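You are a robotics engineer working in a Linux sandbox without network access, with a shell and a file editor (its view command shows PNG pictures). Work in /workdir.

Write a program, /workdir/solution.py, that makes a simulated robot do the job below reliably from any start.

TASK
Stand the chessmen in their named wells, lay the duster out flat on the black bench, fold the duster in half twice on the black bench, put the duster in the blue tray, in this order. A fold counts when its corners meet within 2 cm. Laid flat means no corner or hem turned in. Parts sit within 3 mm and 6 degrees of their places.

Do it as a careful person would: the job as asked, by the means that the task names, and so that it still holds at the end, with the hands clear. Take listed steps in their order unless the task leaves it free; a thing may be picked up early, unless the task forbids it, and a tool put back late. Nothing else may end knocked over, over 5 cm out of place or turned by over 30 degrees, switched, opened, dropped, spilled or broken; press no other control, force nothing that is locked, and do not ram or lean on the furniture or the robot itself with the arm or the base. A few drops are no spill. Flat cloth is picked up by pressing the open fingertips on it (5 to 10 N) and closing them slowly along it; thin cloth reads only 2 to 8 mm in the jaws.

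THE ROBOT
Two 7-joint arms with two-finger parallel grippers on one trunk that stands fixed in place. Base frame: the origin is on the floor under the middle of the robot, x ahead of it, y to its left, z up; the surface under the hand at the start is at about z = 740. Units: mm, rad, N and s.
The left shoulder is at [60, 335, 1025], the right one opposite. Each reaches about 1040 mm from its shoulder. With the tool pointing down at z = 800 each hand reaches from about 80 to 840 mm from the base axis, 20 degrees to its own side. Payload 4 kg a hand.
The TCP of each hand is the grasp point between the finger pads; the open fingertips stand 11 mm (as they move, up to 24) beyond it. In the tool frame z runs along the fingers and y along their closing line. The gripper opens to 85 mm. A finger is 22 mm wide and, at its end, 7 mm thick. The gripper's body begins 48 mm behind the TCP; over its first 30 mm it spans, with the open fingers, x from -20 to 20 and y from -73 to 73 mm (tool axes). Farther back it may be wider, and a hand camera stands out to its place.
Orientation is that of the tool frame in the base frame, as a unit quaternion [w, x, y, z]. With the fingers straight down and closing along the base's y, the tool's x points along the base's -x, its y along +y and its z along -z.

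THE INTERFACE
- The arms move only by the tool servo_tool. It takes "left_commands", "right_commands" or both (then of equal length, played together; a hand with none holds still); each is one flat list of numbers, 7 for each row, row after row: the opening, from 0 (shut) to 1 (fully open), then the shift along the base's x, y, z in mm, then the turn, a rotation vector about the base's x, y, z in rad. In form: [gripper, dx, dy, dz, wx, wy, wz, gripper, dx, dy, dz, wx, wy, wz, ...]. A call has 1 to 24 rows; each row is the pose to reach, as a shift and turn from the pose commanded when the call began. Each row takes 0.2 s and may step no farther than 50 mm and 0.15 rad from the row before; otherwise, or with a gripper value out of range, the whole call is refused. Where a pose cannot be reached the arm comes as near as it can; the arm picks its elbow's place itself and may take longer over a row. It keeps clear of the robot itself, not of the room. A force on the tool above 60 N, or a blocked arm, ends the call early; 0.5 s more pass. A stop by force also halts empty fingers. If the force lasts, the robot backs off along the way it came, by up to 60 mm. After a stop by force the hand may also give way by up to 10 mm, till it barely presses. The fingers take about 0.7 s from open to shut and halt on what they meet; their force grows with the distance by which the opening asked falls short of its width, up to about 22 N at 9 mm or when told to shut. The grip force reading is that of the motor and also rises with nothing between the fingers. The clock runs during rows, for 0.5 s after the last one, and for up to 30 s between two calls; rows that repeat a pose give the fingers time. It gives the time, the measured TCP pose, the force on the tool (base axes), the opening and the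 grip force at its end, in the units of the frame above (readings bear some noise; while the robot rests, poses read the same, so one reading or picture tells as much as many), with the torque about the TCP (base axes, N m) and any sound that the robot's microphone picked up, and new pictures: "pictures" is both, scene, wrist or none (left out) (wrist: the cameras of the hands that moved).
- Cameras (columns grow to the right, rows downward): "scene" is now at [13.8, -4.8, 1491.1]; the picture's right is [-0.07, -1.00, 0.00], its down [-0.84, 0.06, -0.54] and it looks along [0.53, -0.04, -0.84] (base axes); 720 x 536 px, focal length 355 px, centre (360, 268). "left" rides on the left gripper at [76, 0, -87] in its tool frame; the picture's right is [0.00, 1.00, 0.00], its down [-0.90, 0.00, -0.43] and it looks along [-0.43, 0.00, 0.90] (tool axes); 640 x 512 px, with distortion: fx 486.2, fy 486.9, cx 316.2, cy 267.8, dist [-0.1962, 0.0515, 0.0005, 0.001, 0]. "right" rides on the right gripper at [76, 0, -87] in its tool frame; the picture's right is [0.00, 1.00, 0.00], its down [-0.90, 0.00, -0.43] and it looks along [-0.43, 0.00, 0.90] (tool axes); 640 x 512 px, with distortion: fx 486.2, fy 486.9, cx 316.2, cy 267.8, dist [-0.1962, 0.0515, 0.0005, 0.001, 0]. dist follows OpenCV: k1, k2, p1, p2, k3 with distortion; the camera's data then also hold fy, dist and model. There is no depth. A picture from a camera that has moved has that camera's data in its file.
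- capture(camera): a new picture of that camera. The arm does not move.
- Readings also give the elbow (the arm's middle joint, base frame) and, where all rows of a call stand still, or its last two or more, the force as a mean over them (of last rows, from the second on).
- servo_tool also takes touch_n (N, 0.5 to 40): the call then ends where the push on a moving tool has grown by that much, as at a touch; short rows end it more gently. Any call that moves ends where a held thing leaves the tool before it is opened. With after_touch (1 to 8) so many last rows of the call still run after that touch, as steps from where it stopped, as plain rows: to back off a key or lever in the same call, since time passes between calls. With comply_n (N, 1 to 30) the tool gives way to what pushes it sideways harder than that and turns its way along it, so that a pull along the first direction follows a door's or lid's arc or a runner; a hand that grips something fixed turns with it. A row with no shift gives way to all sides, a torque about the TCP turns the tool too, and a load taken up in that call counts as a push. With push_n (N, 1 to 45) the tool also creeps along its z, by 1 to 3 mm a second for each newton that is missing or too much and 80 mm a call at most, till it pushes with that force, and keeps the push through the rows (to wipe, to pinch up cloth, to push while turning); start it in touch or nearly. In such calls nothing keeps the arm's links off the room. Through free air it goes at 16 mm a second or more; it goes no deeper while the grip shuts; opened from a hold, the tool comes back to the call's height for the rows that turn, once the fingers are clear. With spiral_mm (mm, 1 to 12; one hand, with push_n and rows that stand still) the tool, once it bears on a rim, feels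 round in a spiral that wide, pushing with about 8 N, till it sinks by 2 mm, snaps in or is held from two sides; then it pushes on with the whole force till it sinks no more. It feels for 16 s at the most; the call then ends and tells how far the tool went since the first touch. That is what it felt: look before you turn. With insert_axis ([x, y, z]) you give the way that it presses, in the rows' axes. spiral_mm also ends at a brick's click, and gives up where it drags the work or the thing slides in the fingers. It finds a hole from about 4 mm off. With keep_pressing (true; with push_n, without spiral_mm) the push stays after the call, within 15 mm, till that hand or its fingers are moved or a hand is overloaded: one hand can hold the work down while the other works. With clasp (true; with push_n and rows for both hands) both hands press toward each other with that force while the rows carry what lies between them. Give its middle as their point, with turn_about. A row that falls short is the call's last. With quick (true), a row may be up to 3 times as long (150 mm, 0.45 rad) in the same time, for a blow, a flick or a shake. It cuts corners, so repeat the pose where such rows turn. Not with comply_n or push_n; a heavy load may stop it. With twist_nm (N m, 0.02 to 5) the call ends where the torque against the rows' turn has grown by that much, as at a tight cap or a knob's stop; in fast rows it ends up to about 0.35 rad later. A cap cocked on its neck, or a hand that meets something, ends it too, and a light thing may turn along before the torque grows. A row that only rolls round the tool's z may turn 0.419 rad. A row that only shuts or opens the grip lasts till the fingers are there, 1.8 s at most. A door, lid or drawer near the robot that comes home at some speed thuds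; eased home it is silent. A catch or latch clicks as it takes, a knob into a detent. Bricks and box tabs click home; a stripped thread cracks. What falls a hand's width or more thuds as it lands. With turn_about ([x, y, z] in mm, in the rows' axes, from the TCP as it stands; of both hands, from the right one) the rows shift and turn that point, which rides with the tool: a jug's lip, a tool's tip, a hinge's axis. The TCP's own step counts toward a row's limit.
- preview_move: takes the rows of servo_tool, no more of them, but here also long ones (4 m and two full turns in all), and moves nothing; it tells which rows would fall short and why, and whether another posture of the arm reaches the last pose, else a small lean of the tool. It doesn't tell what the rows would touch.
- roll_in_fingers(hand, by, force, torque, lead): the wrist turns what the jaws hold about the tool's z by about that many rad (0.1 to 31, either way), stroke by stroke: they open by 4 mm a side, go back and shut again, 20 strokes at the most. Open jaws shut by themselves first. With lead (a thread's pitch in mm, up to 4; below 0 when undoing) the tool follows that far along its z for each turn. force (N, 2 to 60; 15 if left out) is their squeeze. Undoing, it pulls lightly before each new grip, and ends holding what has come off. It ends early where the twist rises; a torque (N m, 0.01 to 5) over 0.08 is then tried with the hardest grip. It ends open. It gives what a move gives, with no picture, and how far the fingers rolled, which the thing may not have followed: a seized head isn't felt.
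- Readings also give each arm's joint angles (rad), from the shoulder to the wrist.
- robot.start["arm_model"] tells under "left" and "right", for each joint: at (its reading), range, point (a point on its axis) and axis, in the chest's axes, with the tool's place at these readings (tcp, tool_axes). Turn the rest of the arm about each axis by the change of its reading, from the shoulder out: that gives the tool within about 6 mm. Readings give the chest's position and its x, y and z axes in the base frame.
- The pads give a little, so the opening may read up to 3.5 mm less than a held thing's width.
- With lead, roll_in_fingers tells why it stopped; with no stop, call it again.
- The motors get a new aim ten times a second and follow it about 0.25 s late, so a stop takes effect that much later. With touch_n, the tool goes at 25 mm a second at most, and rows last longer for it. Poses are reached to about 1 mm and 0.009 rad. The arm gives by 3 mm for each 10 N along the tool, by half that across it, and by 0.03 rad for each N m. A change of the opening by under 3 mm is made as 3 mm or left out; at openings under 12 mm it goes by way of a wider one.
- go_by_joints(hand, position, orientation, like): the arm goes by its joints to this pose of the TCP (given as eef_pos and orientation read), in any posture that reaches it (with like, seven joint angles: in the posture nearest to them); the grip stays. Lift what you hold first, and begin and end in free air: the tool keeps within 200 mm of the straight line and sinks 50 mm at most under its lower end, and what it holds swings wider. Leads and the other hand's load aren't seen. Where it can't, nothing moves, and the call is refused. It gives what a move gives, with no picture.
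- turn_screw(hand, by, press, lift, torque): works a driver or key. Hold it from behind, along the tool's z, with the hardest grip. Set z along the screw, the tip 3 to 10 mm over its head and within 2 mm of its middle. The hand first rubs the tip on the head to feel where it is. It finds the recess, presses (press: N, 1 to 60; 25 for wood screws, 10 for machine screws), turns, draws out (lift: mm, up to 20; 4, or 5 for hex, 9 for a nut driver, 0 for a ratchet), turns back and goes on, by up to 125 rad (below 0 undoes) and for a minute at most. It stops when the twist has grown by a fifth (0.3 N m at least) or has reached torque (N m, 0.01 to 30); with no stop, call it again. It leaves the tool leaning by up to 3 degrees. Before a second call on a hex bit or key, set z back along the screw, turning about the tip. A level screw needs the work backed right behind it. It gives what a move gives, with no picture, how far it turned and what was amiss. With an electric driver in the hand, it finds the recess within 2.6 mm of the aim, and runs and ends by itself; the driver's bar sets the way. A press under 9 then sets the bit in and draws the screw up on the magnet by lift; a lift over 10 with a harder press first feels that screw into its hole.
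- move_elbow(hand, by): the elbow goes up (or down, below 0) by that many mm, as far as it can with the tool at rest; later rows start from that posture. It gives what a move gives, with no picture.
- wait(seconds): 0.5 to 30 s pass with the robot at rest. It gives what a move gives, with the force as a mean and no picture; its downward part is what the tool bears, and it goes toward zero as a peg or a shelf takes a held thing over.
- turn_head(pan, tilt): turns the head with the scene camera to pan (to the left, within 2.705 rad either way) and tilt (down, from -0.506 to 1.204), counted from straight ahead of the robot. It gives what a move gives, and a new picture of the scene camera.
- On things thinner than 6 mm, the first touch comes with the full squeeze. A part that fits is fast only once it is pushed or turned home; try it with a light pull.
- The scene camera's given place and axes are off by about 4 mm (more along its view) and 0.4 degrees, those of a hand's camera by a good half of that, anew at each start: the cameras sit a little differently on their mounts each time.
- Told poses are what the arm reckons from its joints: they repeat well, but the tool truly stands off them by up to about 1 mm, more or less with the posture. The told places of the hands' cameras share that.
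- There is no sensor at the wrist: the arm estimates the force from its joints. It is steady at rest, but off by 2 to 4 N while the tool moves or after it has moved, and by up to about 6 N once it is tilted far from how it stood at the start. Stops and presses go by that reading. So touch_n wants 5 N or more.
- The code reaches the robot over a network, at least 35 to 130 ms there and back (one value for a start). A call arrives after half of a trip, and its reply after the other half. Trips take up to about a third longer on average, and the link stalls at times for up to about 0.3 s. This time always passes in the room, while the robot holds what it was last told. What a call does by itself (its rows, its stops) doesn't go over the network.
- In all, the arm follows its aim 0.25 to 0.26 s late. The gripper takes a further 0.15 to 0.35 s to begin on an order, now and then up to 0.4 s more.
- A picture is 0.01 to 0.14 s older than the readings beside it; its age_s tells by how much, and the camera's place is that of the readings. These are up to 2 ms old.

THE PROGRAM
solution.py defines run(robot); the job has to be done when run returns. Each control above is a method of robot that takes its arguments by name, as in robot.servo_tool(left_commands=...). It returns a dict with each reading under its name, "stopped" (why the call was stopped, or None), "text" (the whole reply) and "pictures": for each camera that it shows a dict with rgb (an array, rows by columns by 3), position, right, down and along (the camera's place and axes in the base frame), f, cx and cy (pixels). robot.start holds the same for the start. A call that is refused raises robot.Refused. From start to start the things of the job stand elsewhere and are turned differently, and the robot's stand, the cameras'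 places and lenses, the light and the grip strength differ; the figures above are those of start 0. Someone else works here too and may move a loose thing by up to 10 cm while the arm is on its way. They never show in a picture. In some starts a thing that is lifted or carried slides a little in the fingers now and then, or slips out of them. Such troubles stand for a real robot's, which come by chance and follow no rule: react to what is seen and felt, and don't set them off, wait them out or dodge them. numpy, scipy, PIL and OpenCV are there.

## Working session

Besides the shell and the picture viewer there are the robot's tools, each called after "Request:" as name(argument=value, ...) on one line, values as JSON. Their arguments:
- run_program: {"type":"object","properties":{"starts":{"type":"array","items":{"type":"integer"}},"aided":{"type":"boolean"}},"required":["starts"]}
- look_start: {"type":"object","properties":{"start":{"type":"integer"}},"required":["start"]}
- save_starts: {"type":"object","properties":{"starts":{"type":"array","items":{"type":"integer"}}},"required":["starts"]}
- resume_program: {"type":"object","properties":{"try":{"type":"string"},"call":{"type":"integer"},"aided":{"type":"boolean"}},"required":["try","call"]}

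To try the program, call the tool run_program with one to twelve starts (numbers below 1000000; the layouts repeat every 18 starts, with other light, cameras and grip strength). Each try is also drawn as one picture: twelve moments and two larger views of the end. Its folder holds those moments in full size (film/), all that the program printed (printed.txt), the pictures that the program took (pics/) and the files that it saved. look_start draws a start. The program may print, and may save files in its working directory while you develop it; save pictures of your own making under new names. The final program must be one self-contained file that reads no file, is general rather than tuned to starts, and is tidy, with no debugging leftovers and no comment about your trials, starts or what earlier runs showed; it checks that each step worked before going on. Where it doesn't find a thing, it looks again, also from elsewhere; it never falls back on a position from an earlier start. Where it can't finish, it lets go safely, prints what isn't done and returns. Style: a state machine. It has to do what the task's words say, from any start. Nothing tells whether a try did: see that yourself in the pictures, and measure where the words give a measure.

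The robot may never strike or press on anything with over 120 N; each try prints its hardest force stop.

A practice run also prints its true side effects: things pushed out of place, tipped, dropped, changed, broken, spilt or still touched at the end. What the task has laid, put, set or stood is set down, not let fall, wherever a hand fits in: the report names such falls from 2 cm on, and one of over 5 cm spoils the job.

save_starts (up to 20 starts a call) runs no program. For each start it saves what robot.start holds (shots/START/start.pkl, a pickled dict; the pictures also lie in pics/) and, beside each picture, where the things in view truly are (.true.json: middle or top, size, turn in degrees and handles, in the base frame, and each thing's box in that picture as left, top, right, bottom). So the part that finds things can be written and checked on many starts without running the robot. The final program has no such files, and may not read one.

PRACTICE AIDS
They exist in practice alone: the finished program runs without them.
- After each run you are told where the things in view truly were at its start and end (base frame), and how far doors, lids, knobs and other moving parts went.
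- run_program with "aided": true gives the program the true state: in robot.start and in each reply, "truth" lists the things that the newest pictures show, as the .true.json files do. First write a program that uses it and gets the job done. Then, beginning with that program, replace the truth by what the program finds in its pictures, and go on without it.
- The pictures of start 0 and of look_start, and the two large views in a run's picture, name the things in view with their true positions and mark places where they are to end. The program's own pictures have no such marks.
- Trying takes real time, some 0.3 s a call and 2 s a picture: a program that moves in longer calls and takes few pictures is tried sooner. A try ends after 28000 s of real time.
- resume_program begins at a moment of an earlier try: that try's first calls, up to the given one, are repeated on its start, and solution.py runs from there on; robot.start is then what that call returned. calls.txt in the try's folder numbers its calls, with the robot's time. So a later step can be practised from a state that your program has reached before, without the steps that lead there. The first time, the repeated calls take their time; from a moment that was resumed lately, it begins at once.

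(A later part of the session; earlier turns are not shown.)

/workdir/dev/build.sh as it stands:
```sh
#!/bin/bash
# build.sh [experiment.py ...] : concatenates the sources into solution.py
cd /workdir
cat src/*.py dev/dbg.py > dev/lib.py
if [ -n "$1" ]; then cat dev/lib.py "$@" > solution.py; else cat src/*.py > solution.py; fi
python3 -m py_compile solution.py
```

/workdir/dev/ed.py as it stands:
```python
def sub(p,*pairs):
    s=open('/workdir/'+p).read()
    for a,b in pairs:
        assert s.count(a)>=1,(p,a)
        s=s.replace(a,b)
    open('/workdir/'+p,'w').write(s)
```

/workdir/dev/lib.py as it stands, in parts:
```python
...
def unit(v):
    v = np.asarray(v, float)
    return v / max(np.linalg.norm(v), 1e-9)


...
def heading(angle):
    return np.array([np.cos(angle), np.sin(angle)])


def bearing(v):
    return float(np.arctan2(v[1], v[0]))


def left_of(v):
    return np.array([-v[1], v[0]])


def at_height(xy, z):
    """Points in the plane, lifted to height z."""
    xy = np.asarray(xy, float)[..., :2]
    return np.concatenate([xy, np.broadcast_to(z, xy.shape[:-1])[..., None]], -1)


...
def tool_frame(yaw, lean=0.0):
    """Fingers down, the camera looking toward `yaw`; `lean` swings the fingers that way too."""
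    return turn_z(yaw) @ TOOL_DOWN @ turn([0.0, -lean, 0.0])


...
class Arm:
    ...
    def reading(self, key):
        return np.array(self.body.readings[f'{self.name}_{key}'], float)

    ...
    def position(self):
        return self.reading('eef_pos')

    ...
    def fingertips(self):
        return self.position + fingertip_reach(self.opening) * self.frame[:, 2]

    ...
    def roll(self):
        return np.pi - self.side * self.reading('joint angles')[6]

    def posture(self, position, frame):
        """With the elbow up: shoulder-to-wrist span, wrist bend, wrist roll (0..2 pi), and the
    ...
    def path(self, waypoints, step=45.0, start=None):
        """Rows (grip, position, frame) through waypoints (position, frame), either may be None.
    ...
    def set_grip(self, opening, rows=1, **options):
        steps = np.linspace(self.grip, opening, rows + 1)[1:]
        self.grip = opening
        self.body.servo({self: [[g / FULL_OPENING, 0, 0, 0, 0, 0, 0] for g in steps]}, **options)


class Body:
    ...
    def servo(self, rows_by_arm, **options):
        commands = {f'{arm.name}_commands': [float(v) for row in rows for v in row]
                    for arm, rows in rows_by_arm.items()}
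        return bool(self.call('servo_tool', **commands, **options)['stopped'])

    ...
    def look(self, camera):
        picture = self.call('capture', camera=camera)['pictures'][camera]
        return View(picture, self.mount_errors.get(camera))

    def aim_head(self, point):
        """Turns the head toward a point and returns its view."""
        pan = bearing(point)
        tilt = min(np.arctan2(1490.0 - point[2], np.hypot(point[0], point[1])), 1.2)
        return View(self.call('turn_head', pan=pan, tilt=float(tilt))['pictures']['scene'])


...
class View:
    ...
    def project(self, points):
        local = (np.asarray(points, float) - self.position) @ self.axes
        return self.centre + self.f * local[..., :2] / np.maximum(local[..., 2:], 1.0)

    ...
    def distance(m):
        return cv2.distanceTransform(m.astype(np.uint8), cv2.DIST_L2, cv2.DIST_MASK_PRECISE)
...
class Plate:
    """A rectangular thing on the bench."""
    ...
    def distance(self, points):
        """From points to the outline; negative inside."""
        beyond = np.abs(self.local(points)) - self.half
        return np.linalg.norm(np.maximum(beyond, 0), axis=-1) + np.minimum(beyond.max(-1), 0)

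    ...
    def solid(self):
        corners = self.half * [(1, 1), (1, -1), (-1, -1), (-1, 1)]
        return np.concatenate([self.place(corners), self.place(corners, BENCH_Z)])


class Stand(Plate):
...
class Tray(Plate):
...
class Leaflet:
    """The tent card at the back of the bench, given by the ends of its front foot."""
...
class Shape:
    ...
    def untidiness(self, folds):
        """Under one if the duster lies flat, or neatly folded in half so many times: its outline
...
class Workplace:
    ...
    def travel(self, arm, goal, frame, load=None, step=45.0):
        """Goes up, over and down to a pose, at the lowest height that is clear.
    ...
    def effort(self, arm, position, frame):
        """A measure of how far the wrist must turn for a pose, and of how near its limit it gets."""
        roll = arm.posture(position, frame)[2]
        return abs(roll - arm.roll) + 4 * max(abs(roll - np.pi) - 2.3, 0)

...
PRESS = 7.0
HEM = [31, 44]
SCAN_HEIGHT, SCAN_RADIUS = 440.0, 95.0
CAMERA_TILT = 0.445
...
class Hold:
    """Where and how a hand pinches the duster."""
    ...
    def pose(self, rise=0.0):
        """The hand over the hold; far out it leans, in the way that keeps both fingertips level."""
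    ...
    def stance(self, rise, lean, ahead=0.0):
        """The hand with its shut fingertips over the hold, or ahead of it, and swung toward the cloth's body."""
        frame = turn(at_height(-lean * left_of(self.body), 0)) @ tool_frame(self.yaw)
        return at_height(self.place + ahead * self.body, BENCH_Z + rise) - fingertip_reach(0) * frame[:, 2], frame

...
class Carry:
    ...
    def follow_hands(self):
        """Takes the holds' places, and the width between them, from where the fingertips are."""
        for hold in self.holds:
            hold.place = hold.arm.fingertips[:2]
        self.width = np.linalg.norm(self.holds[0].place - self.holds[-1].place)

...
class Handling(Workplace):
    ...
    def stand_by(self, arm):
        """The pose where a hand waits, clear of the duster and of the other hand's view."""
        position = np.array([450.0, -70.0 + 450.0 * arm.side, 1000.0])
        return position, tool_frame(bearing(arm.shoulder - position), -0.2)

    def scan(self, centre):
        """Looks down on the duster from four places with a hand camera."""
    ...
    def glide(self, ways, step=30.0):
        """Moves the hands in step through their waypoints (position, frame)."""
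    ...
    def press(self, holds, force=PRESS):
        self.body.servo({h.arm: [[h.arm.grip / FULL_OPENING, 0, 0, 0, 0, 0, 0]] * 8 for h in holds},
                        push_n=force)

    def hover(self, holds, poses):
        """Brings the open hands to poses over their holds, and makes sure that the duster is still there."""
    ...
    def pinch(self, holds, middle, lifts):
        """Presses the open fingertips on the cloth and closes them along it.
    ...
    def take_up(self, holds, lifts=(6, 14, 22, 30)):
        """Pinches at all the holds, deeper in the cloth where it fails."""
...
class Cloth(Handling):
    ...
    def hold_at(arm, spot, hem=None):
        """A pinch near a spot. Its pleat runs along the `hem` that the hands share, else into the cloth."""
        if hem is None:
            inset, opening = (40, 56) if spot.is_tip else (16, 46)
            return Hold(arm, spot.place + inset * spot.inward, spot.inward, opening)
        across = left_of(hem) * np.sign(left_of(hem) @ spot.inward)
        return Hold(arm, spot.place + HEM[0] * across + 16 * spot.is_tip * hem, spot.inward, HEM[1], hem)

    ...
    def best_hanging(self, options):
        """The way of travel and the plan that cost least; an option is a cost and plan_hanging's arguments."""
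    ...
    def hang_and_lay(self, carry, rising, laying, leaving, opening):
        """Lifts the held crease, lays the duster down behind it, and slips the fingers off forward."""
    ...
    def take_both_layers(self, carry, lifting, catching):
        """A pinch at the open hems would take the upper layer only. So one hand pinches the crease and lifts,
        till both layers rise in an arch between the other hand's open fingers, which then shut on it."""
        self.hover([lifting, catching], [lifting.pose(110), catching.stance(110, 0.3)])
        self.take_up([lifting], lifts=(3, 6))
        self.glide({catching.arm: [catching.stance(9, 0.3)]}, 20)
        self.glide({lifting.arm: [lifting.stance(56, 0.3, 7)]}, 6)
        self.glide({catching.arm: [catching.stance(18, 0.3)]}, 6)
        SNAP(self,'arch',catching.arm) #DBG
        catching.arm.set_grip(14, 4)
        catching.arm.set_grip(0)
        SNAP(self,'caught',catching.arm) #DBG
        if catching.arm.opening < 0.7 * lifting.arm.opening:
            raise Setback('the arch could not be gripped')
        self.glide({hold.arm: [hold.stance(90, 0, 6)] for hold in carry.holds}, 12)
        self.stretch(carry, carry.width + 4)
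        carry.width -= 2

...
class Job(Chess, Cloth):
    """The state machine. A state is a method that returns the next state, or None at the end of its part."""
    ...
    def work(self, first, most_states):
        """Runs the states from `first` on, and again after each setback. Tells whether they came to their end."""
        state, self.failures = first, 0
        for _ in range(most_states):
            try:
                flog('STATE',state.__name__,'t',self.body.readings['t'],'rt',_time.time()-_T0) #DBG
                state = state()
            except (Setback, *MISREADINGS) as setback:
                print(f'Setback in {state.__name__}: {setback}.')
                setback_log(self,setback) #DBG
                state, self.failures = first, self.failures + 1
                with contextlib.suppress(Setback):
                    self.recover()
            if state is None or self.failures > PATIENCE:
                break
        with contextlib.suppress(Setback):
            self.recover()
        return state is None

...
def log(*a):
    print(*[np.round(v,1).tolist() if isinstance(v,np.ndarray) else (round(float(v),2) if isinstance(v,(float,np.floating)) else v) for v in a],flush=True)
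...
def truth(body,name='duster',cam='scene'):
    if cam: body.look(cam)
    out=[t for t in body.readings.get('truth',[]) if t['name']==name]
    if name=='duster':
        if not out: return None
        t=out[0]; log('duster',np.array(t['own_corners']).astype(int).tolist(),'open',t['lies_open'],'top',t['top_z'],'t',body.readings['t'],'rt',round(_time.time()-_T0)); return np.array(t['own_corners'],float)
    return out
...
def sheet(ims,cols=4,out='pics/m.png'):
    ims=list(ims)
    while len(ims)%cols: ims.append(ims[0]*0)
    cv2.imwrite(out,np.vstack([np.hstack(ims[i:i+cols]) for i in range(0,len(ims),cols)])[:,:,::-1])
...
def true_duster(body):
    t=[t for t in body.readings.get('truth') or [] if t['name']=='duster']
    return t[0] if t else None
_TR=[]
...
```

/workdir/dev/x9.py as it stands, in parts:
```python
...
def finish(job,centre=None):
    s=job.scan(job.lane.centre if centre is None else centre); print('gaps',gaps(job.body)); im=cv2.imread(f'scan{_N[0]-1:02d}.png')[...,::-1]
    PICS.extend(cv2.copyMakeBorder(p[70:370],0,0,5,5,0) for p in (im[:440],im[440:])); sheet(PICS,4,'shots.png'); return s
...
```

```bash
cd /workdir && cat >> dev/dbg.py <<'E'
def save_state(job,state):
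    f=lambda a:None if a is None else np.round(np.array(a,float),5).tolist()
    d=dict(call=_TR and _TR[1],state=state.__name__,front=f(job.front),stand=f(job.stand and job.stand.pose),tray=f(job.tray and job.tray.pose),labels=job.labels and list(job.labels),seated=[int(w) for w in job.seated],
        lane=job.lane and f([*job.lane.pose,job.lane.front,job.lane.back]),creases=f(job.creases),expected=f(job.expected),leaflet=job.leaflet and f(job.leaflet.solid[:2,:2]),mount={k:f(v) for k,v in job.body.mount_errors.items()})
    open('states.txt','a').write(_json.dumps(d)+'\n')
def restore(robot,d):
    job=Job(robot); job.front=d['front']; job.stand=Stand(*d['stand']); job.tray=Tray(*d['tray']); job.labels=d['labels']; job.seated=set(d['seated'])
    if d['lane']: job.lane=Plate(*d['lane'][:3]); job.lane.front,job.lane.back=d['lane'][3:]
    job.creases=[np.array(c) for c in d['creases']]; job.expected=np.array(d['expected']); job.body.mount_errors={k:np.array(v) for k,v in d['mount'].items()}
    if d['leaflet']: job.leaflet=Leaflet(*np.array(d['leaflet']))
    for a in job.body.arms:
        if a.opening<8: a.grip=0.0
    return job
E
python3 - <<'E'
import sys; sys.path.insert(0,'dev')
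from ed import sub
sub('src/z_job.py',("                state = state()\n","                save_state(self,state) #DBG\n                state = state()\n"))
sub('src/m_clothjob.py',("HEM = [31, 44]\n",""),("HEM[0] * across + 16 * spot.is_tip * hem, spot.inward, HEM[1], hem)","37 * across + 16 * spot.is_tip * hem, spot.inward, 48, hem)"),
("if catching.arm.opening < 0.7 * lifting.arm.opening:","if catching.arm.opening < 2.5:"))
E
cat > dev/x8.py <<'E'
S8=dict(front=328,stand=[606,201,1.7],tray=[540.2,-379.2,0],labels=None,seated=[],lane=[504,-90,0,-176,280],creases=[[.5,.86],[1,0]],expected=[550,-96],leaflet=None,
        mount={'right':[1.2,-.4,-4.5,*np.radians([.02,.11,.01])]})
PICS=[]
def pic(job,cam,txt=''):
    b=job.body; v=b.look(cam); a=getattr(job,cam); im=cv2.resize(v.rgb[225:525,140:590],(360,240),interpolation=cv2.INTER_AREA); txt+=f' o{a.opening:.1f} z{a.position[2]-740:.1f} F{a.reading("contact_force")[2]:.0f}'
    cv2.putText(im,txt,(3,14),0,.5,(255,0,0),1); PICS.append(im)
def corners(b):
    t=true_duster(b); return np.array(t['own_corners']) if t else np.zeros((4,3))
def gaps(b):
    C=corners(b); d=np.linalg.norm(C[:,None]-C,axis=2)[np.triu_indices(4,1)]
    return np.sort(d).round().astype(int).tolist()
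def crease2(job):
    corners=job.shape.corners(); sides=np.roll(corners,-1,0)-corners
    k=np.argmin([left_of(unit(side))@job.creases[1] for side in sides]); along=unit(sides[k])
    return corners[k]+sides[k]/2,along,np.linalg.norm(sides[k])
def scoop(job,arm,edge,along,outside,inside,step,force=7,rate=3.2,anchor=1.,pics=True):
    b=job.body; inward=left_of(along); o=outside+inside
    h=Hold(arm,edge+(inside-o/2)*inward,inward,o,along,step=step)
    h.yaw=min(bearing(along)+np.array([0,np.pi]),key=lambda y:job.effort(arm,at_height(h.place,800),tool_frame(y)))
    arm.grip=o; job.travel(arm,*h.pose(80)); job.glide({arm:[h.pose(30)]}); job.glide({arm:[h.pose(6)]},10); job.press([h],force)
    if pics: pic(job,arm.name,f'{outside},{inside},s{step}')
    O=np.linspace(o,13,int((o-13)/rate)+1); half=len(O)//2
    for part in (O[:half+1],O[half:]):
        b.servo({arm:[[q/85,*inward*anchor*(part[0]-q)/2,0,0,0,0] for q in part[1:]]},push_n=force)
        if pics: pic(job,arm.name)
    b.servo({arm:[[0,*inward*anchor*t,0,0,0,0] for t in (0,2,4,6,6,6)]},push_n=force); arm.grip=0
    if pics: pic(job,arm.name)
    b.servo({arm:[[0,0,0,z,0,0,0] for z in (5,10,18,26)]}); pic(job,arm.name,'up'); log('scoop',outside,inside,step,force,'->',arm.opening)
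    return h
def drop_back(job,h):
    arm=h.arm; job.glide({arm:[h.stance(11,0,-4)]},8); arm.set_grip(24,2); job.glide({arm:[h.stance(15,0,-30),h.stance(60,0,-44)]},14)
E
cat > dev/e.py <<'E'
def run(robot):
    job=restore(robot,S8); b=job.body; R=job.right
    for off,args in ((22,(10,24,4)),(0,(10,24,2)),(-22,(10,24,0))):
        s=job.scan(job.expected); job.expected=s.centre; log('u',s.untidiness(2),gaps(b)); m,along,L=crease2(job)
        h=scoop(job,R,m-off*along,along,*args); drop_back(job,h)
    s=job.scan(job.expected); log('u',s.untidiness(2),gaps(b)); sheet(PICS,5,'shots.png')
E
dev/build.sh dev/x8.py dev/e.py && python3 dev/lint.py dev/lib.py; grep -E "^lane" runs/054_start8/log.txt | tail -1
```

```text
undefined []
attrs ['Refused', 'SimpleNamespace', 'discard', 'format_exc', 'fun', 'time', 'write']
unused ['brief', 'truth', 'crop', 'load_scan', 'dump_views', 'run_view', 'overlay', 'restore', 'sees']
lane [546.0, -96.0, 0.0] 0.0 -218.0 239.35 0.69
```

Request:
resume_program(try="054_start8", call=578, aided=true)

```text
start 8: the program ran to its end; ended at 1199 s after 80 calls; force stops 0; side effects: none; picture: runs/055_start8/film.png
truly, at the start (base frame, mm): cream show stand middle [599.0, 198.0, 752.0], turned -81.0 degrees; red bishop middle [391.0, 152.0, 771.0], turned -45.0 degrees; red queen middle [434.0, 259.0, 779.0], turned 155.0 degrees; red king middle [576.0, 386.0, 786.0], turned -28.0 degrees; red bishop middle [486.0, 199.0, 771.0], turned 180.0 degrees; red rook middle [346.0, 59.0, 766.0], turned -90.0 degrees; red knight middle [425.0, 537.0, 769.0], turned -39.0 degrees; red knight middle [359.0, 333.0, 769.0], turned 166.0 degrees; red rook middle [402.0, 410.0, 766.0], turned 26.0 degrees; duster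 middle [653.0, 36.0, 763.0], its own corners [[681.0, 6.0, 744.0], [651.0, -48.0, 741.0], [597.0, 9.0, 741.0], [680.0, 145.0, 760.0]], 18% lying open; black bench top [710.0, -20.0, 740.0], turned -90.0 degrees; tray top [540.0, -380.0, 744.0], turned -90.0 degrees; blue tray middle [540.0, -380.0, 751.0], turned -90.0 degrees
truly, at the end (base frame, mm): cream show stand middle [599.0, 198.0, 752.0], turned -81.0 degrees; red bishop middle [647.0, 129.0, 787.0], turned -51.0 degrees; red queen middle [631.0, 229.0, 795.0], turned 149.0 degrees; red king middle [639.0, 179.0, 802.0], turned -84.0 degrees; red bishop middle [622.0, 278.0, 787.0], turned 173.0 degrees; red rook middle [568.0, 269.0, 782.0], turned -81.0 degrees; red knight middle [575.0, 218.0, 785.0], turned -81.0 degrees; red knight middle [583.0, 169.0, 785.0], turned -80.0 degrees; red rook middle [591.0, 120.0, 782.0], turned 9.0 degrees; duster middle [538.0, -97.0, 743.0], its own corners [[453.0, -146.0, 746.0], [451.0, -157.0, 741.0], [461.0, -164.0, 741.0], [488.0, -158.0, 754.0]], 28% lying open; black bench top [710.0, -20.0, 740.0], turned -90.0 degrees; tray top [540.0, -380.0, 744.0], turned -90.0 degrees
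u 0.64 [3, 11, 13, 13, 19, 19]
scoop 10 24 4 7 -> 0.0
u 0.42 [5, 12, 13, 21, 26, 29]
scoop 10 24 2 7 -> 0.0
u 0.63 [12, 12, 21, 26, 29, 32]
scoop 10 24 0 7 -> 1.5
u 0.98 [12, 12, 20, 31, 38, 39]
```

View /workdir/runs/055_start8/shots.png

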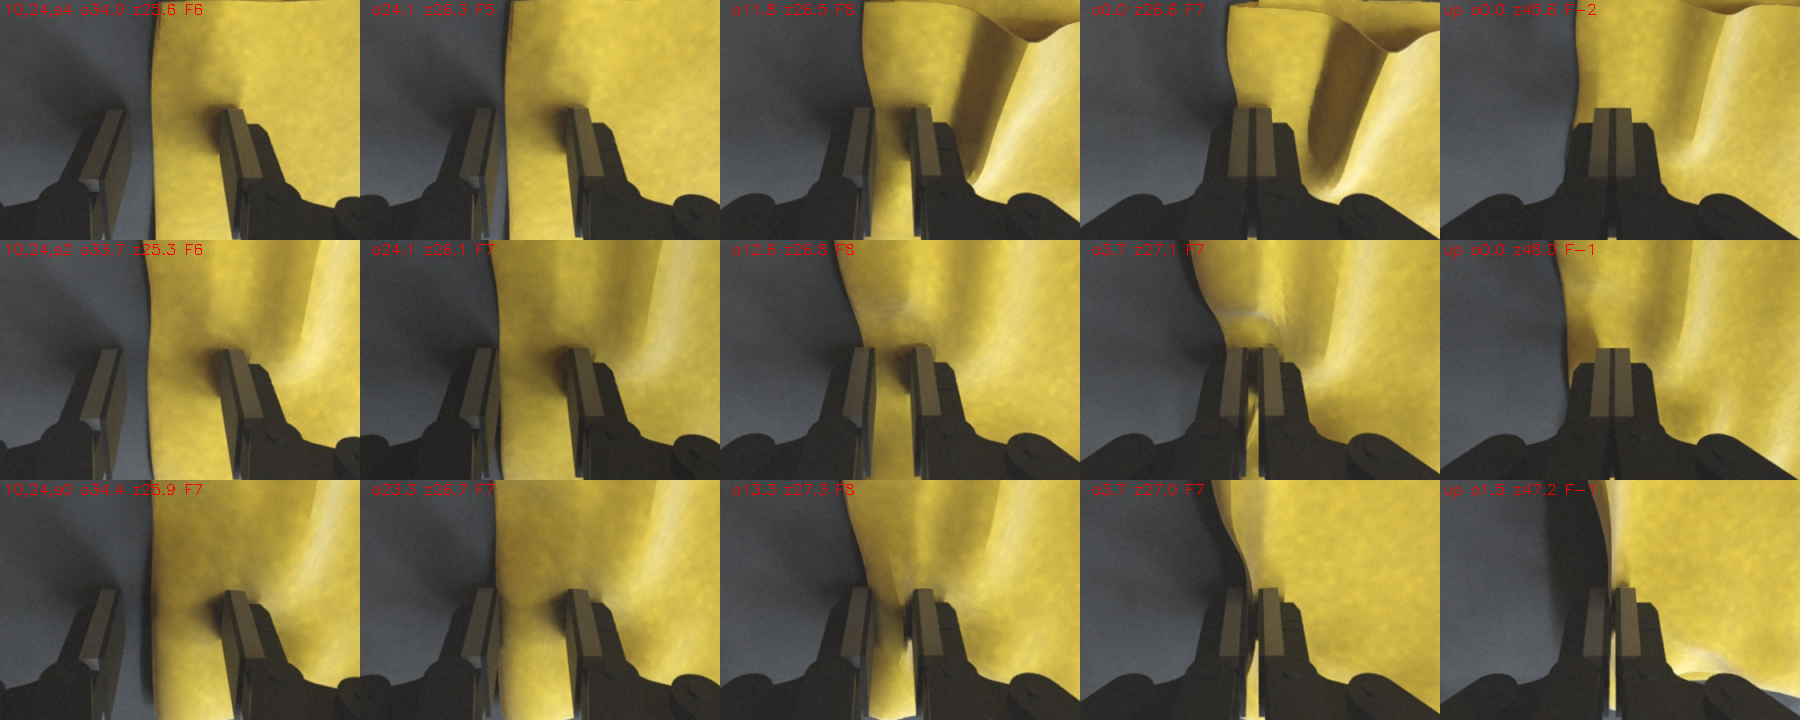

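```bash
cd /workdir && sed -i 's/creases=\[\[.5,.86\],\[1,0\]\]/creases=[[0,1],[1,0]]/; s/lane=\[504,-90,0,-176,280\]/lane=[546,-96,0,-218,239]/' dev/x8.py && cat >> dev/x8.py <<'E'
def wide(job,txt,cam='right'):
    v=job.body.look(cam)
    if cam=='scene':
        c=v.project(job.right.fingertips-[0,0,70]).astype(int); im=cv2.resize(cv2.copyMakeBorder(v.rgb,300,300,300,300,0)[c[1]+300-60:c[1]+300+60,c[0]+300-90:c[0]+300+90],(360,240),interpolation=cv2.INTER_CUBIC)
    else: im=cv2.resize(v.rgb[75:525,28:703],(360,240),interpolation=cv2.INTER_AREA)
    cv2.putText(im,f'{txt} {job.right.opening:.1f}',(3,14),0,.5,(255,0,0),1); PICS.append(im); log(txt,job.right.opening,(corners(job.body)-job.right.fingertips).round().astype(int).tolist())
def SNAP(job,txt,arm=None): wide(job,txt); wide(job,txt,'scene')
def result(job,centre):
    s=job.scan(centre); log('u',s.untidiness(2),gaps(job.body),'margin',job.tray.distance(s.outline).max()); im=cv2.imread(f'scan{_N[0]-1:02d}.png')[...,::-1]
    PICS.extend(p[100:340,40:400] for p in (im[:440],im[440:])); sheet(PICS,4,'shots.png'); return s
def apex_to_tray(job,inset=32,opening=44,profile=((260,200,0),(250,165,0),(170,155,.2),(100,95,.5),(35,38,.9),(0,15,1),(-25,26,1),(-40,59,1))):
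    s=job.shape; c=s.corners(); k=np.argmax(c@np.sum(job.creases,0)); inward=unit(c[k-2]-c[k]); options=[]
    holds=[Hold(job.right,c[k]+inset*inward,inward,opening,left_of(inward))]
    for q,lean in itertools.product(range(4),(.5,.3,.1)):
        travel=heading(job.tray.yaw+np.pi/4+q*np.pi/2); options.append((0,holds,job.tray.centre+50*travel,travel,lean,profile))
    travel,carry,rising,laying,leaving=job.best_hanging(options); log('travel',travel,carry.swing)
    job.hover(carry.holds,[h.pose(110) for h in carry.holds]); job.take_up(carry.holds); carry.follow_hands(); wide(job,'pinched')
    job.hang_and_lay(carry,rising,laying,leaving,24)
E
cat > dev/e.py <<'E'
def run(robot):
    job=restore(robot,S8); b=job.body; R=job.right; b.aim_head((480,-300,780))
    s=job.scan(job.expected); apex_to_tray(job); result(job,job.tray.centre)
E
dev/build.sh dev/x8.py dev/e.py
```

```text
(no output)
```

Request:
resume_program(try="054_start8", call=578, aided=true)

```text
start 8: the program ran to its end; ended at 1144 s after 37 calls; force stops 0; side effects: none; picture: runs/056_start8/film.png
truly, at the start (base frame, mm): cream show stand middle [599.0, 198.0, 752.0], turned -81.0 degrees; red bishop middle [391.0, 152.0, 771.0], turned -45.0 degrees; red queen middle [434.0, 259.0, 779.0], turned 155.0 degrees; red king middle [576.0, 386.0, 786.0], turned -28.0 degrees; red bishop middle [486.0, 199.0, 771.0], turned 180.0 degrees; red rook middle [346.0, 59.0, 766.0], turned -90.0 degrees; red knight middle [425.0, 537.0, 769.0], turned -39.0 degrees; red knight middle [359.0, 333.0, 769.0], turned 166.0 degrees; red rook middle [402.0, 410.0, 766.0], turned 26.0 degrees; duster middle [653.0, 36.0, 763.0], its own corners [[681.0, 6.0, 744.0], [651.0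, -48.0, 741.0], [597.0, 9.0, 741.0], [680.0, 145.0, 760.0]], 18% lying open; black bench top [710.0, -20.0, 740.0], turned -90.0 degrees; tray top [540.0, -380.0, 744.0], turned -90.0 degrees; blue tray middle [540.0, -380.0, 751.0], turned -90.0 degrees
truly, at the end (base frame, mm): cream show stand middle [599.0, 198.0, 752.0], turned -81.0 degrees; red bishop middle [647.0, 129.0, 787.0], turned -51.0 degrees; red queen middle [631.0, 229.0, 795.0], turned 149.0 degrees; red king middle [639.0, 179.0, 802.0], turned -84.0 degrees; red bishop middle [622.0, 278.0, 787.0], turned 173.0 degrees; red rook middle [568.0, 269.0, 782.0], turned -81.0 degrees; red knight middle [575.0, 218.0, 785.0], turned -81.0 degrees; red knight middle [583.0, 169.0, 785.0], turned -80.0 degrees; red rook middle [591.0, 120.0, 782.0], turned 9.0 degrees; duster middle [521.0, -395.0, 755.0], its own corners [[410.0, -362.0, 780.0], [440.0, -473.0, 745.0], [518.0, -511.0, 789.0], [475.0, -449.0, 756.0]], 37% lying open; black bench top [710.0, -20.0, 740.0], turned -90.0 degrees; tray top [540.0, -380.0, 744.0], turned -90.0 degrees; blue tray middle [540.0, -380.0, 751.0], turned -90.0 degrees
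travel [0.7, 0.7] -0.05
pinched 1.9 [[-113, -101, -24], [-115, -104, -27], [-106, -110, -27], [-98, -106, -14]]
hang 1.9 [[-24, 62, -157], [12, -21, -199], [55, -45, -176], [-36, -16, -142]]
hang 1.9 [[-18, 73, -154], [22, -10, -199], [62, -38, -174], [-30, -13, -143]]
laid 1.9 [[-165, -18, 26], [-136, -129, -10], [-58, -167, 34], [-100, -105, 3]]
laid 1.9 [[-164, -18, 26], [-136, -129, -10], [-58, -167, 34], [-100, -105, 3]]
u 5.62 [44, 82, 97, 111, 120, 184] margin 27.73
```

View /workdir/runs/056_start8/shots.png

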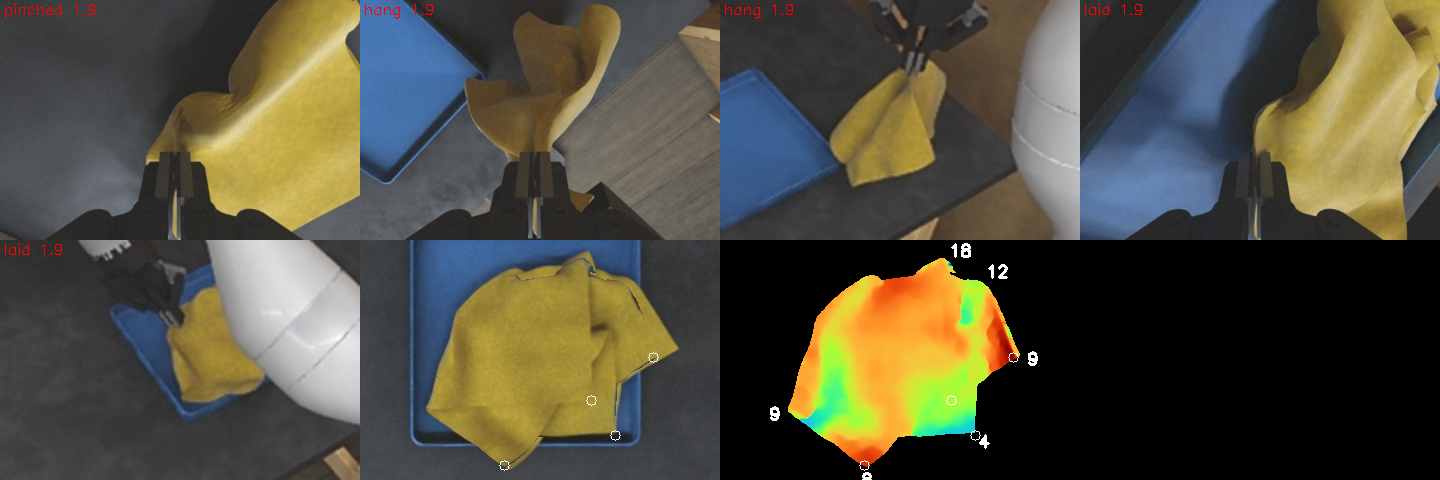

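```bash
cd /workdir && cat >> dev/x8.py <<'E'
def to_tray(job,h,flap,offset,profile=None):
    h.place=h.arm.fingertips[:2]; inward=h.body; square=job.tray.yaw+np.pi/2*round((bearing(-inward)-job.tray.yaw)/(np.pi/2)); travel=heading(square); d=flap-24
    profile=profile or ((215-d,170-d,0),(205-d,137-d,0),(140-d,126-d,.2),(85-d*.6,76-d*.6,.5),(28,35,.9),(0,15,1),(-25-d,22,1),(-40-d,59,1))
    yaw=h.yaw
    travel,carry,rising,laying,leaving=job.best_hanging([(0,[h],job.tray.centre+(51-d)*travel+offset*left_of(travel),travel,lean,profile) for lean in (.5,.3,.1)])
    carry.holds[0].yaw=yaw
    job.hang_and_lay(carry,rising,laying,leaving,24)
E
cat > dev/e.py <<'E'
def run(robot):
    job=restore(robot,S8); b=job.body; R=job.right; b.aim_head((480,-300,780))
    s=job.scan(job.expected); m,along,L=crease2(job)
    h=scoop(job,R,m-16*along,along,8,42,1.5,rate=4)
    if R.opening>1: to_tray(job,h,42,-16); result(job,job.tray.centre)
    else: result(job,job.expected)
E
dev/build.sh dev/x8.py dev/e.py
```

```text
(no output)
```

Request:
resume_program(try="054_start8", call=578, aided=true)

```text
start 8: the program ran to its end; ended at 1147 s after 40 calls; force stops 0; side effects: none; picture: runs/057_start8/film.png
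truly, at the start (base frame, mm): cream show stand middle [599.0, 198.0, 752.0], turned -81.0 degrees; red bishop middle [391.0, 152.0, 771.0], turned -45.0 degrees; red queen middle [434.0, 259.0, 779.0], turned 155.0 degrees; red king middle [576.0, 386.0, 786.0], turned -28.0 degrees; red bishop middle [486.0, 199.0, 771.0], turned 180.0 degrees; red rook middle [346.0, 59.0, 766.0], turned -90.0 degrees; red knight middle [425.0, 537.0, 769.0], turned -39.0 degrees; red knight middle [359.0, 333.0, 769.0], turned 166.0 degrees; red rook middle [402.0, 410.0, 766.0], turned 26.0 degrees; duster middle [653.0, 36.0, 763.0], its own corners [[681.0, 6.0, 744.0], [651.0, -48.0, 741.0], [597.0, 9.0, 741.0], [680.0, 145.0, 760.0]], 18% lying open; black bench top [710.0, -20.0, 740.0], turned -90.0 degrees; tray top [540.0, -380.0, 744.0], turned -90.0 degrees; blue tray middle [540.0, -380.0, 751.0], turned -90.0 degrees
truly, at the end (base frame, mm): cream show stand middle [599.0, 198.0, 752.0], turned -81.0 degrees; red bishop middle [647.0, 129.0, 787.0], turned -51.0 degrees; red queen middle [631.0, 229.0, 795.0], turned 149.0 degrees; red king middle [639.0, 179.0, 802.0], turned -84.0 degrees; red bishop middle [622.0, 278.0, 787.0], turned 173.0 degrees; red rook middle [568.0, 269.0, 782.0], turned -81.0 degrees; red knight middle [575.0, 218.0, 785.0], turned -81.0 degrees; red knight middle [583.0, 169.0, 785.0], turned -80.0 degrees; red rook middle [591.0, 120.0, 782.0], turned 9.0 degrees; duster middle [520.0, -385.0, 749.0], its own corners [[445.0, -450.0, 750.0], [443.0, -449.0, 745.0], [449.0, -457.0, 745.0], [477.0, -451.0, 759.0]], 27% lying open; black bench top [710.0, -20.0, 740.0], turned -90.0 degrees; tray top [540.0, -380.0, 744.0], turned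 -90.0 degrees; blue tray middle [540.0, -380.0, 751.0], turned -90.0 degrees
scoop 8 42 1.5 7 -> 2.2
hang 2.2 [[5, -50, -131], [26, -45, -129], [31, -55, -127], [-8, -50, -105]]
hang 2.2 [[-2, -51, -131], [17, -48, -131], [22, -58, -129], [-13, -51, -105]]
laid 2.2 [[-128, -55, -6], [-130, -54, -10], [-124, -62, -10], [-104, -53, 5]]
laid 2.2 [[-128, -55, -6], [-130, -54, -10], [-124, -62, -10], [-104, -53, 5]]
u 0.84 [5, 9, 10, 32, 33, 37] margin -13.8
```

View /workdir/runs/057_start8/shots.png

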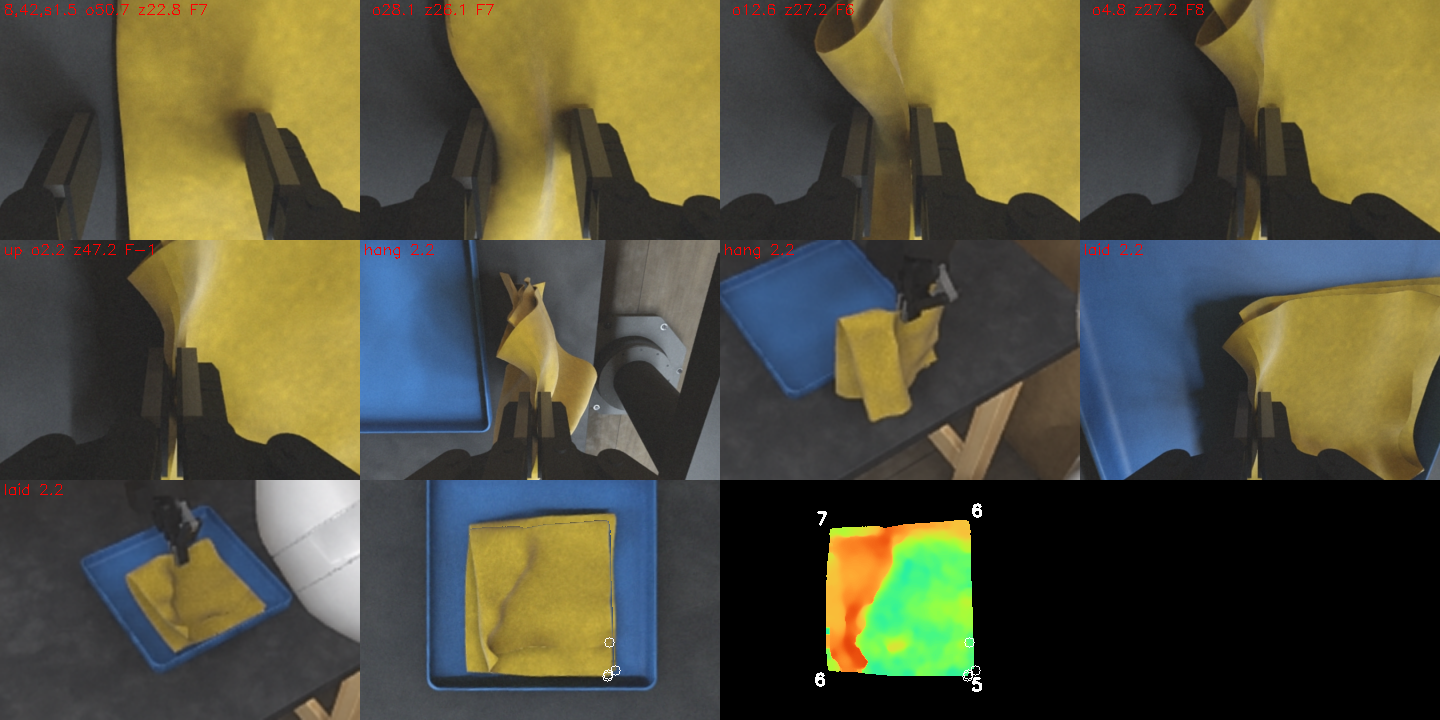

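```bash
cd /workdir && cat >> dev/x8.py <<'E'
def lift_catch(job,lift=45,back=10,inside=26,outside=14,at=88,a_in=19,a_open=32,first=False):
    b=job.body; L,R=b.arms; m,along,length=crease2(job); inward=left_of(along); apex=m+along*length/2; d=-along
    A=Hold(L,apex+15*d+a_in*inward,d,a_open); o=inside+outside; B=Hold(R,apex+at*d+(inside-o/2)*inward,-d,o)
    A.yaw=bearing(d); B.yaw=bearing(-d)
    for h in (A,B):
        log('yaws',[(round(h.arm.posture(at_height(h.place,770),tool_frame(y))[2],1),(tool_frame(y)[:,0]).round(1).tolist()) for y in (h.yaw,h.yaw+np.pi)])
        h.yaw=max(h.yaw+np.array([0,np.pi]),key=lambda y:-tool_frame(y)[:2,0]@h.body)
    job.hover([A,B],[A.pose(110),B.stance(110,.35,-40)])
    job.pinch([A],A.place+200*inward,(3,6)); log('A',L.opening); A.place=L.fingertips[:2]+back*inward
    job.glide({L:[A.stance(lift,.3,5)]},6); job.glide({R:[B.stance(60,.3)]},20); pic(job,'right','over'); wide(job,'lifted','left')
    job.glide({R:[B.stance(8,.3)]},10); job.press([B]); pic(job,'right','pressed')
    O=np.linspace(o,13,int((o-13)/4)+1); half=len(O)//2
    for part in (O[:half+1],O[half:]):
        b.servo({R:[[q/85,*inward*(part[0]-q)/2,0,0,0,0] for q in part[1:]]},push_n=7); pic(job,'right')
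    b.servo({R:[[0,*inward*t,0,0,0,0] for t in (0,2,4,6,6,6)]},push_n=7); R.grip=0; pic(job,'right'); log('B',R.opening)
    B.place=R.fingertips[:2]; job.glide({R:[B.stance(lift,.1)]},8); wide(job,'both')
    L.set_grip(30,2); job.glide({L:[A.stance(lift+45,.3,-20),A.stance(lift+120,.3,-120)]}); job.travel(L,*job.stand_by(L)); wide(job,'one')
    h=Hold(R,B.place,inward,o,along); h.yaw=B.yaw
    return h,length/2-at
E
cat > dev/e.py <<'E'
def run(robot):
    job=restore(robot,S8); b=job.body; R=job.right; b.aim_head((480,-300,780))
    s=job.scan(job.expected); h,off=lift_catch(job)
    if R.opening>1: to_tray(job,h,26,off); result(job,job.tray.centre)
    else: result(job,job.expected)
E
dev/build.sh dev/x8.py dev/e.py
```

```text
(no output)
```

Request:
resume_program(try="054_start8", call=578, aided=true)

```text
start 8: the program crashed; ended at 1122 s after 19 calls; force stops 0; side effects: none; picture: runs/058_start8/film.png
truly, at the start (base frame, mm): cream show stand middle [599.0, 198.0, 752.0], turned -81.0 degrees; red bishop middle [391.0, 152.0, 771.0], turned -45.0 degrees; red queen middle [434.0, 259.0, 779.0], turned 155.0 degrees; red king middle [576.0, 386.0, 786.0], turned -28.0 degrees; red bishop middle [486.0, 199.0, 771.0], turned 180.0 degrees; red rook middle [346.0, 59.0, 766.0], turned -90.0 degrees; red knight middle [425.0, 537.0, 769.0], turned -39.0 degrees; red knight middle [359.0, 333.0, 769.0], turned 166.0 degrees; red rook middle [402.0, 410.0, 766.0], turned 26.0 degrees; duster middle [653.0, 36.0, 763.0], its own corners [[681.0, 6.0, 744.0], [651.0, -48.0, 741.0], [597.0, 9.0, 741.0], [680.0, 145.0, 760.0]], 18% lying open; black bench top [710.0, -20.0, 740.0], turned -90.0 degrees; tray top [540.0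, -380.0, 744.0], turned -90.0 degrees; blue tray middle [540.0, -380.0, 751.0], turned -90.0 degrees
truly, at the end (base frame, mm): cream show stand middle [599.0, 198.0, 752.0], turned -81.0 degrees; red bishop middle [647.0, 129.0, 787.0], turned -51.0 degrees; red queen middle [631.0, 229.0, 795.0], turned 149.0 degrees; red king middle [639.0, 179.0, 802.0], turned -84.0 degrees; red bishop middle [622.0, 278.0, 787.0], turned 173.0 degrees; red rook middle [568.0, 269.0, 782.0], turned -81.0 degrees; red knight middle [575.0, 218.0, 785.0], turned -81.0 degrees; red knight middle [583.0, 169.0, 785.0], turned -80.0 degrees; red rook middle [591.0, 120.0, 782.0], turned 9.0 degrees; duster middle [538.0, -104.0, 742.0], its own corners [[473.0, -176.0, 745.0], [474.0, -177.0, 741.0], [483.0, -182.0, 741.0], [488.0, -181.0, 753.0]], 27% lying open; black bench top [710.0, -20.0, 740.0], turned -90.0 degrees; tray top [540.0, -380.0, 744.0], turned -90.0 degrees; blue tray middle [540.0, -380.0, 751.0], turned -90.0 degrees; leaflet middle [909.0, 181.0, 873.0], turned -98.0 degrees
yaws [(np.float64(5.4), [-0.1, 1.0, 0.0]), (np.float64(2.3), [0.1, -1.0, 0.0])]
yaws [(np.float64(1.3), [0.1, -1.0, 0.0]), (np.float64(4.4), [-0.1, 1.0, 0.0])]
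A 0.0
Traceback (most recent call last):
  File "solution.py", line 2896, in run
    s=job.scan(job.expected); h,off=lift_catch(job)
                                    ~~~~~~~~~~^^^^^
  File "solution.py", line 2884, in lift_catch
    job.glide({L:[A.stance(lift,.3,5)]},6); job.glide({R:[B.stance(60,.3)]},20); pic(job,'right','over'); wide(job,'lifted','left')
    ~~~~~~~~~^^^^^^^^^^^^^^^^^^^^^^^^^^^^^
  File "solution.py", line 2132, in glide
    self.body.play({arm: path[1:] for arm, path in paths.items()}, tolerance=14)
    ~~~~~~~~~~~~~~^^^^^^^^^^^^^^^^^^^^^^^^^^^^^^^^^^^^^^^^^^^^^^^^^^^^^^^^^^^^^^
  File "solution.py", line 266, in play
    raise Setback(f'the {arm.name} hand did not arrive: {why}')
<run_path>.Setback: the left hand did not arrive: stopped in row 3 (left hand): the held thing left the tool; the commanded pose is now the measured one
```

View /workdir/runs/058_start8/shots.png

```text
The path /workdir/runs/058_start8/shots.png does not exist. Please provide a valid path.
```

```bash
cd /workdir && cat > dev/e.py <<'E'
def run(robot):
    job=restore(robot,S8); b=job.body; R=job.right; b.aim_head((480,-300,780))
    s=job.scan(job.expected); m,along,L=crease2(job); log('before',corners(b).astype(int).tolist(),m)
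    h=scoop(job,R,m-16*along,along,7,28,0,force=20,rate=3.1)
    if R.opening>1: to_tray(job,h,28,-16); result(job,job.tray.centre)
    else: result(job,job.expected)
E
dev/build.sh dev/x8.py dev/e.py
```

```text
(no output)
```

Request:
resume_program(try="054_start8", call=578, aided=true)

```text
start 8: the program ran to its end; ended at 1132 s after 30 calls; force stops 0; side effects: none; picture: runs/059_start8/film.png
truly, at the start (base frame, mm): cream show stand middle [599.0, 198.0, 752.0], turned -81.0 degrees; red bishop middle [391.0, 152.0, 771.0], turned -45.0 degrees; red queen middle [434.0, 259.0, 779.0], turned 155.0 degrees; red king middle [576.0, 386.0, 786.0], turned -28.0 degrees; red bishop middle [486.0, 199.0, 771.0], turned 180.0 degrees; red rook middle [346.0, 59.0, 766.0], turned -90.0 degrees; red knight middle [425.0, 537.0, 769.0], turned -39.0 degrees; red knight middle [359.0, 333.0, 769.0], turned 166.0 degrees; red rook middle [402.0, 410.0, 766.0], turned 26.0 degrees; duster middle [653.0, 36.0, 763.0], its own corners [[681.0, 6.0, 744.0], [651.0, -48.0, 741.0], [597.0, 9.0, 741.0], [680.0, 145.0, 760.0]], 18% lying open; black bench top [710.0, -20.0, 740.0], turned -90.0 degrees; tray top [540.0, -380.0, 744.0], turned -90.0 degrees; blue tray middle [540.0, -380.0, 751.0], turned -90.0 degrees
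truly, at the end (base frame, mm): cream show stand middle [599.0, 198.0, 752.0], turned -81.0 degrees; red bishop middle [647.0, 129.0, 787.0], turned -51.0 degrees; red queen middle [631.0, 229.0, 795.0], turned 149.0 degrees; red king middle [639.0, 179.0, 802.0], turned -84.0 degrees; red bishop middle [622.0, 278.0, 787.0], turned 173.0 degrees; red rook middle [568.0, 269.0, 782.0], turned -81.0 degrees; red knight middle [575.0, 218.0, 785.0], turned -81.0 degrees; red knight middle [583.0, 169.0, 785.0], turned -80.0 degrees; red rook middle [591.0, 120.0, 782.0], turned 9.0 degrees; duster middle [540.0, -102.0, 742.0], its own corners [[469.0, -167.0, 745.0], [469.0, -168.0, 741.0], [479.0, -174.0, 741.0], [483.0, -174.0, 753.0]], 26% lying open; black bench top [710.0, -20.0, 740.0], turned -90.0 degrees; tray top [540.0, -380.0, 744.0], turned -90.0 degrees
before [[476, -171, 744], [477, -172, 741], [486, -178, 741], [491, -178, 753]] [623.9, -95.6]
scoop 7 28 0 20 -> 0.0
u 0.49 [4, 12, 13, 13, 18, 19] margin 246.2
```

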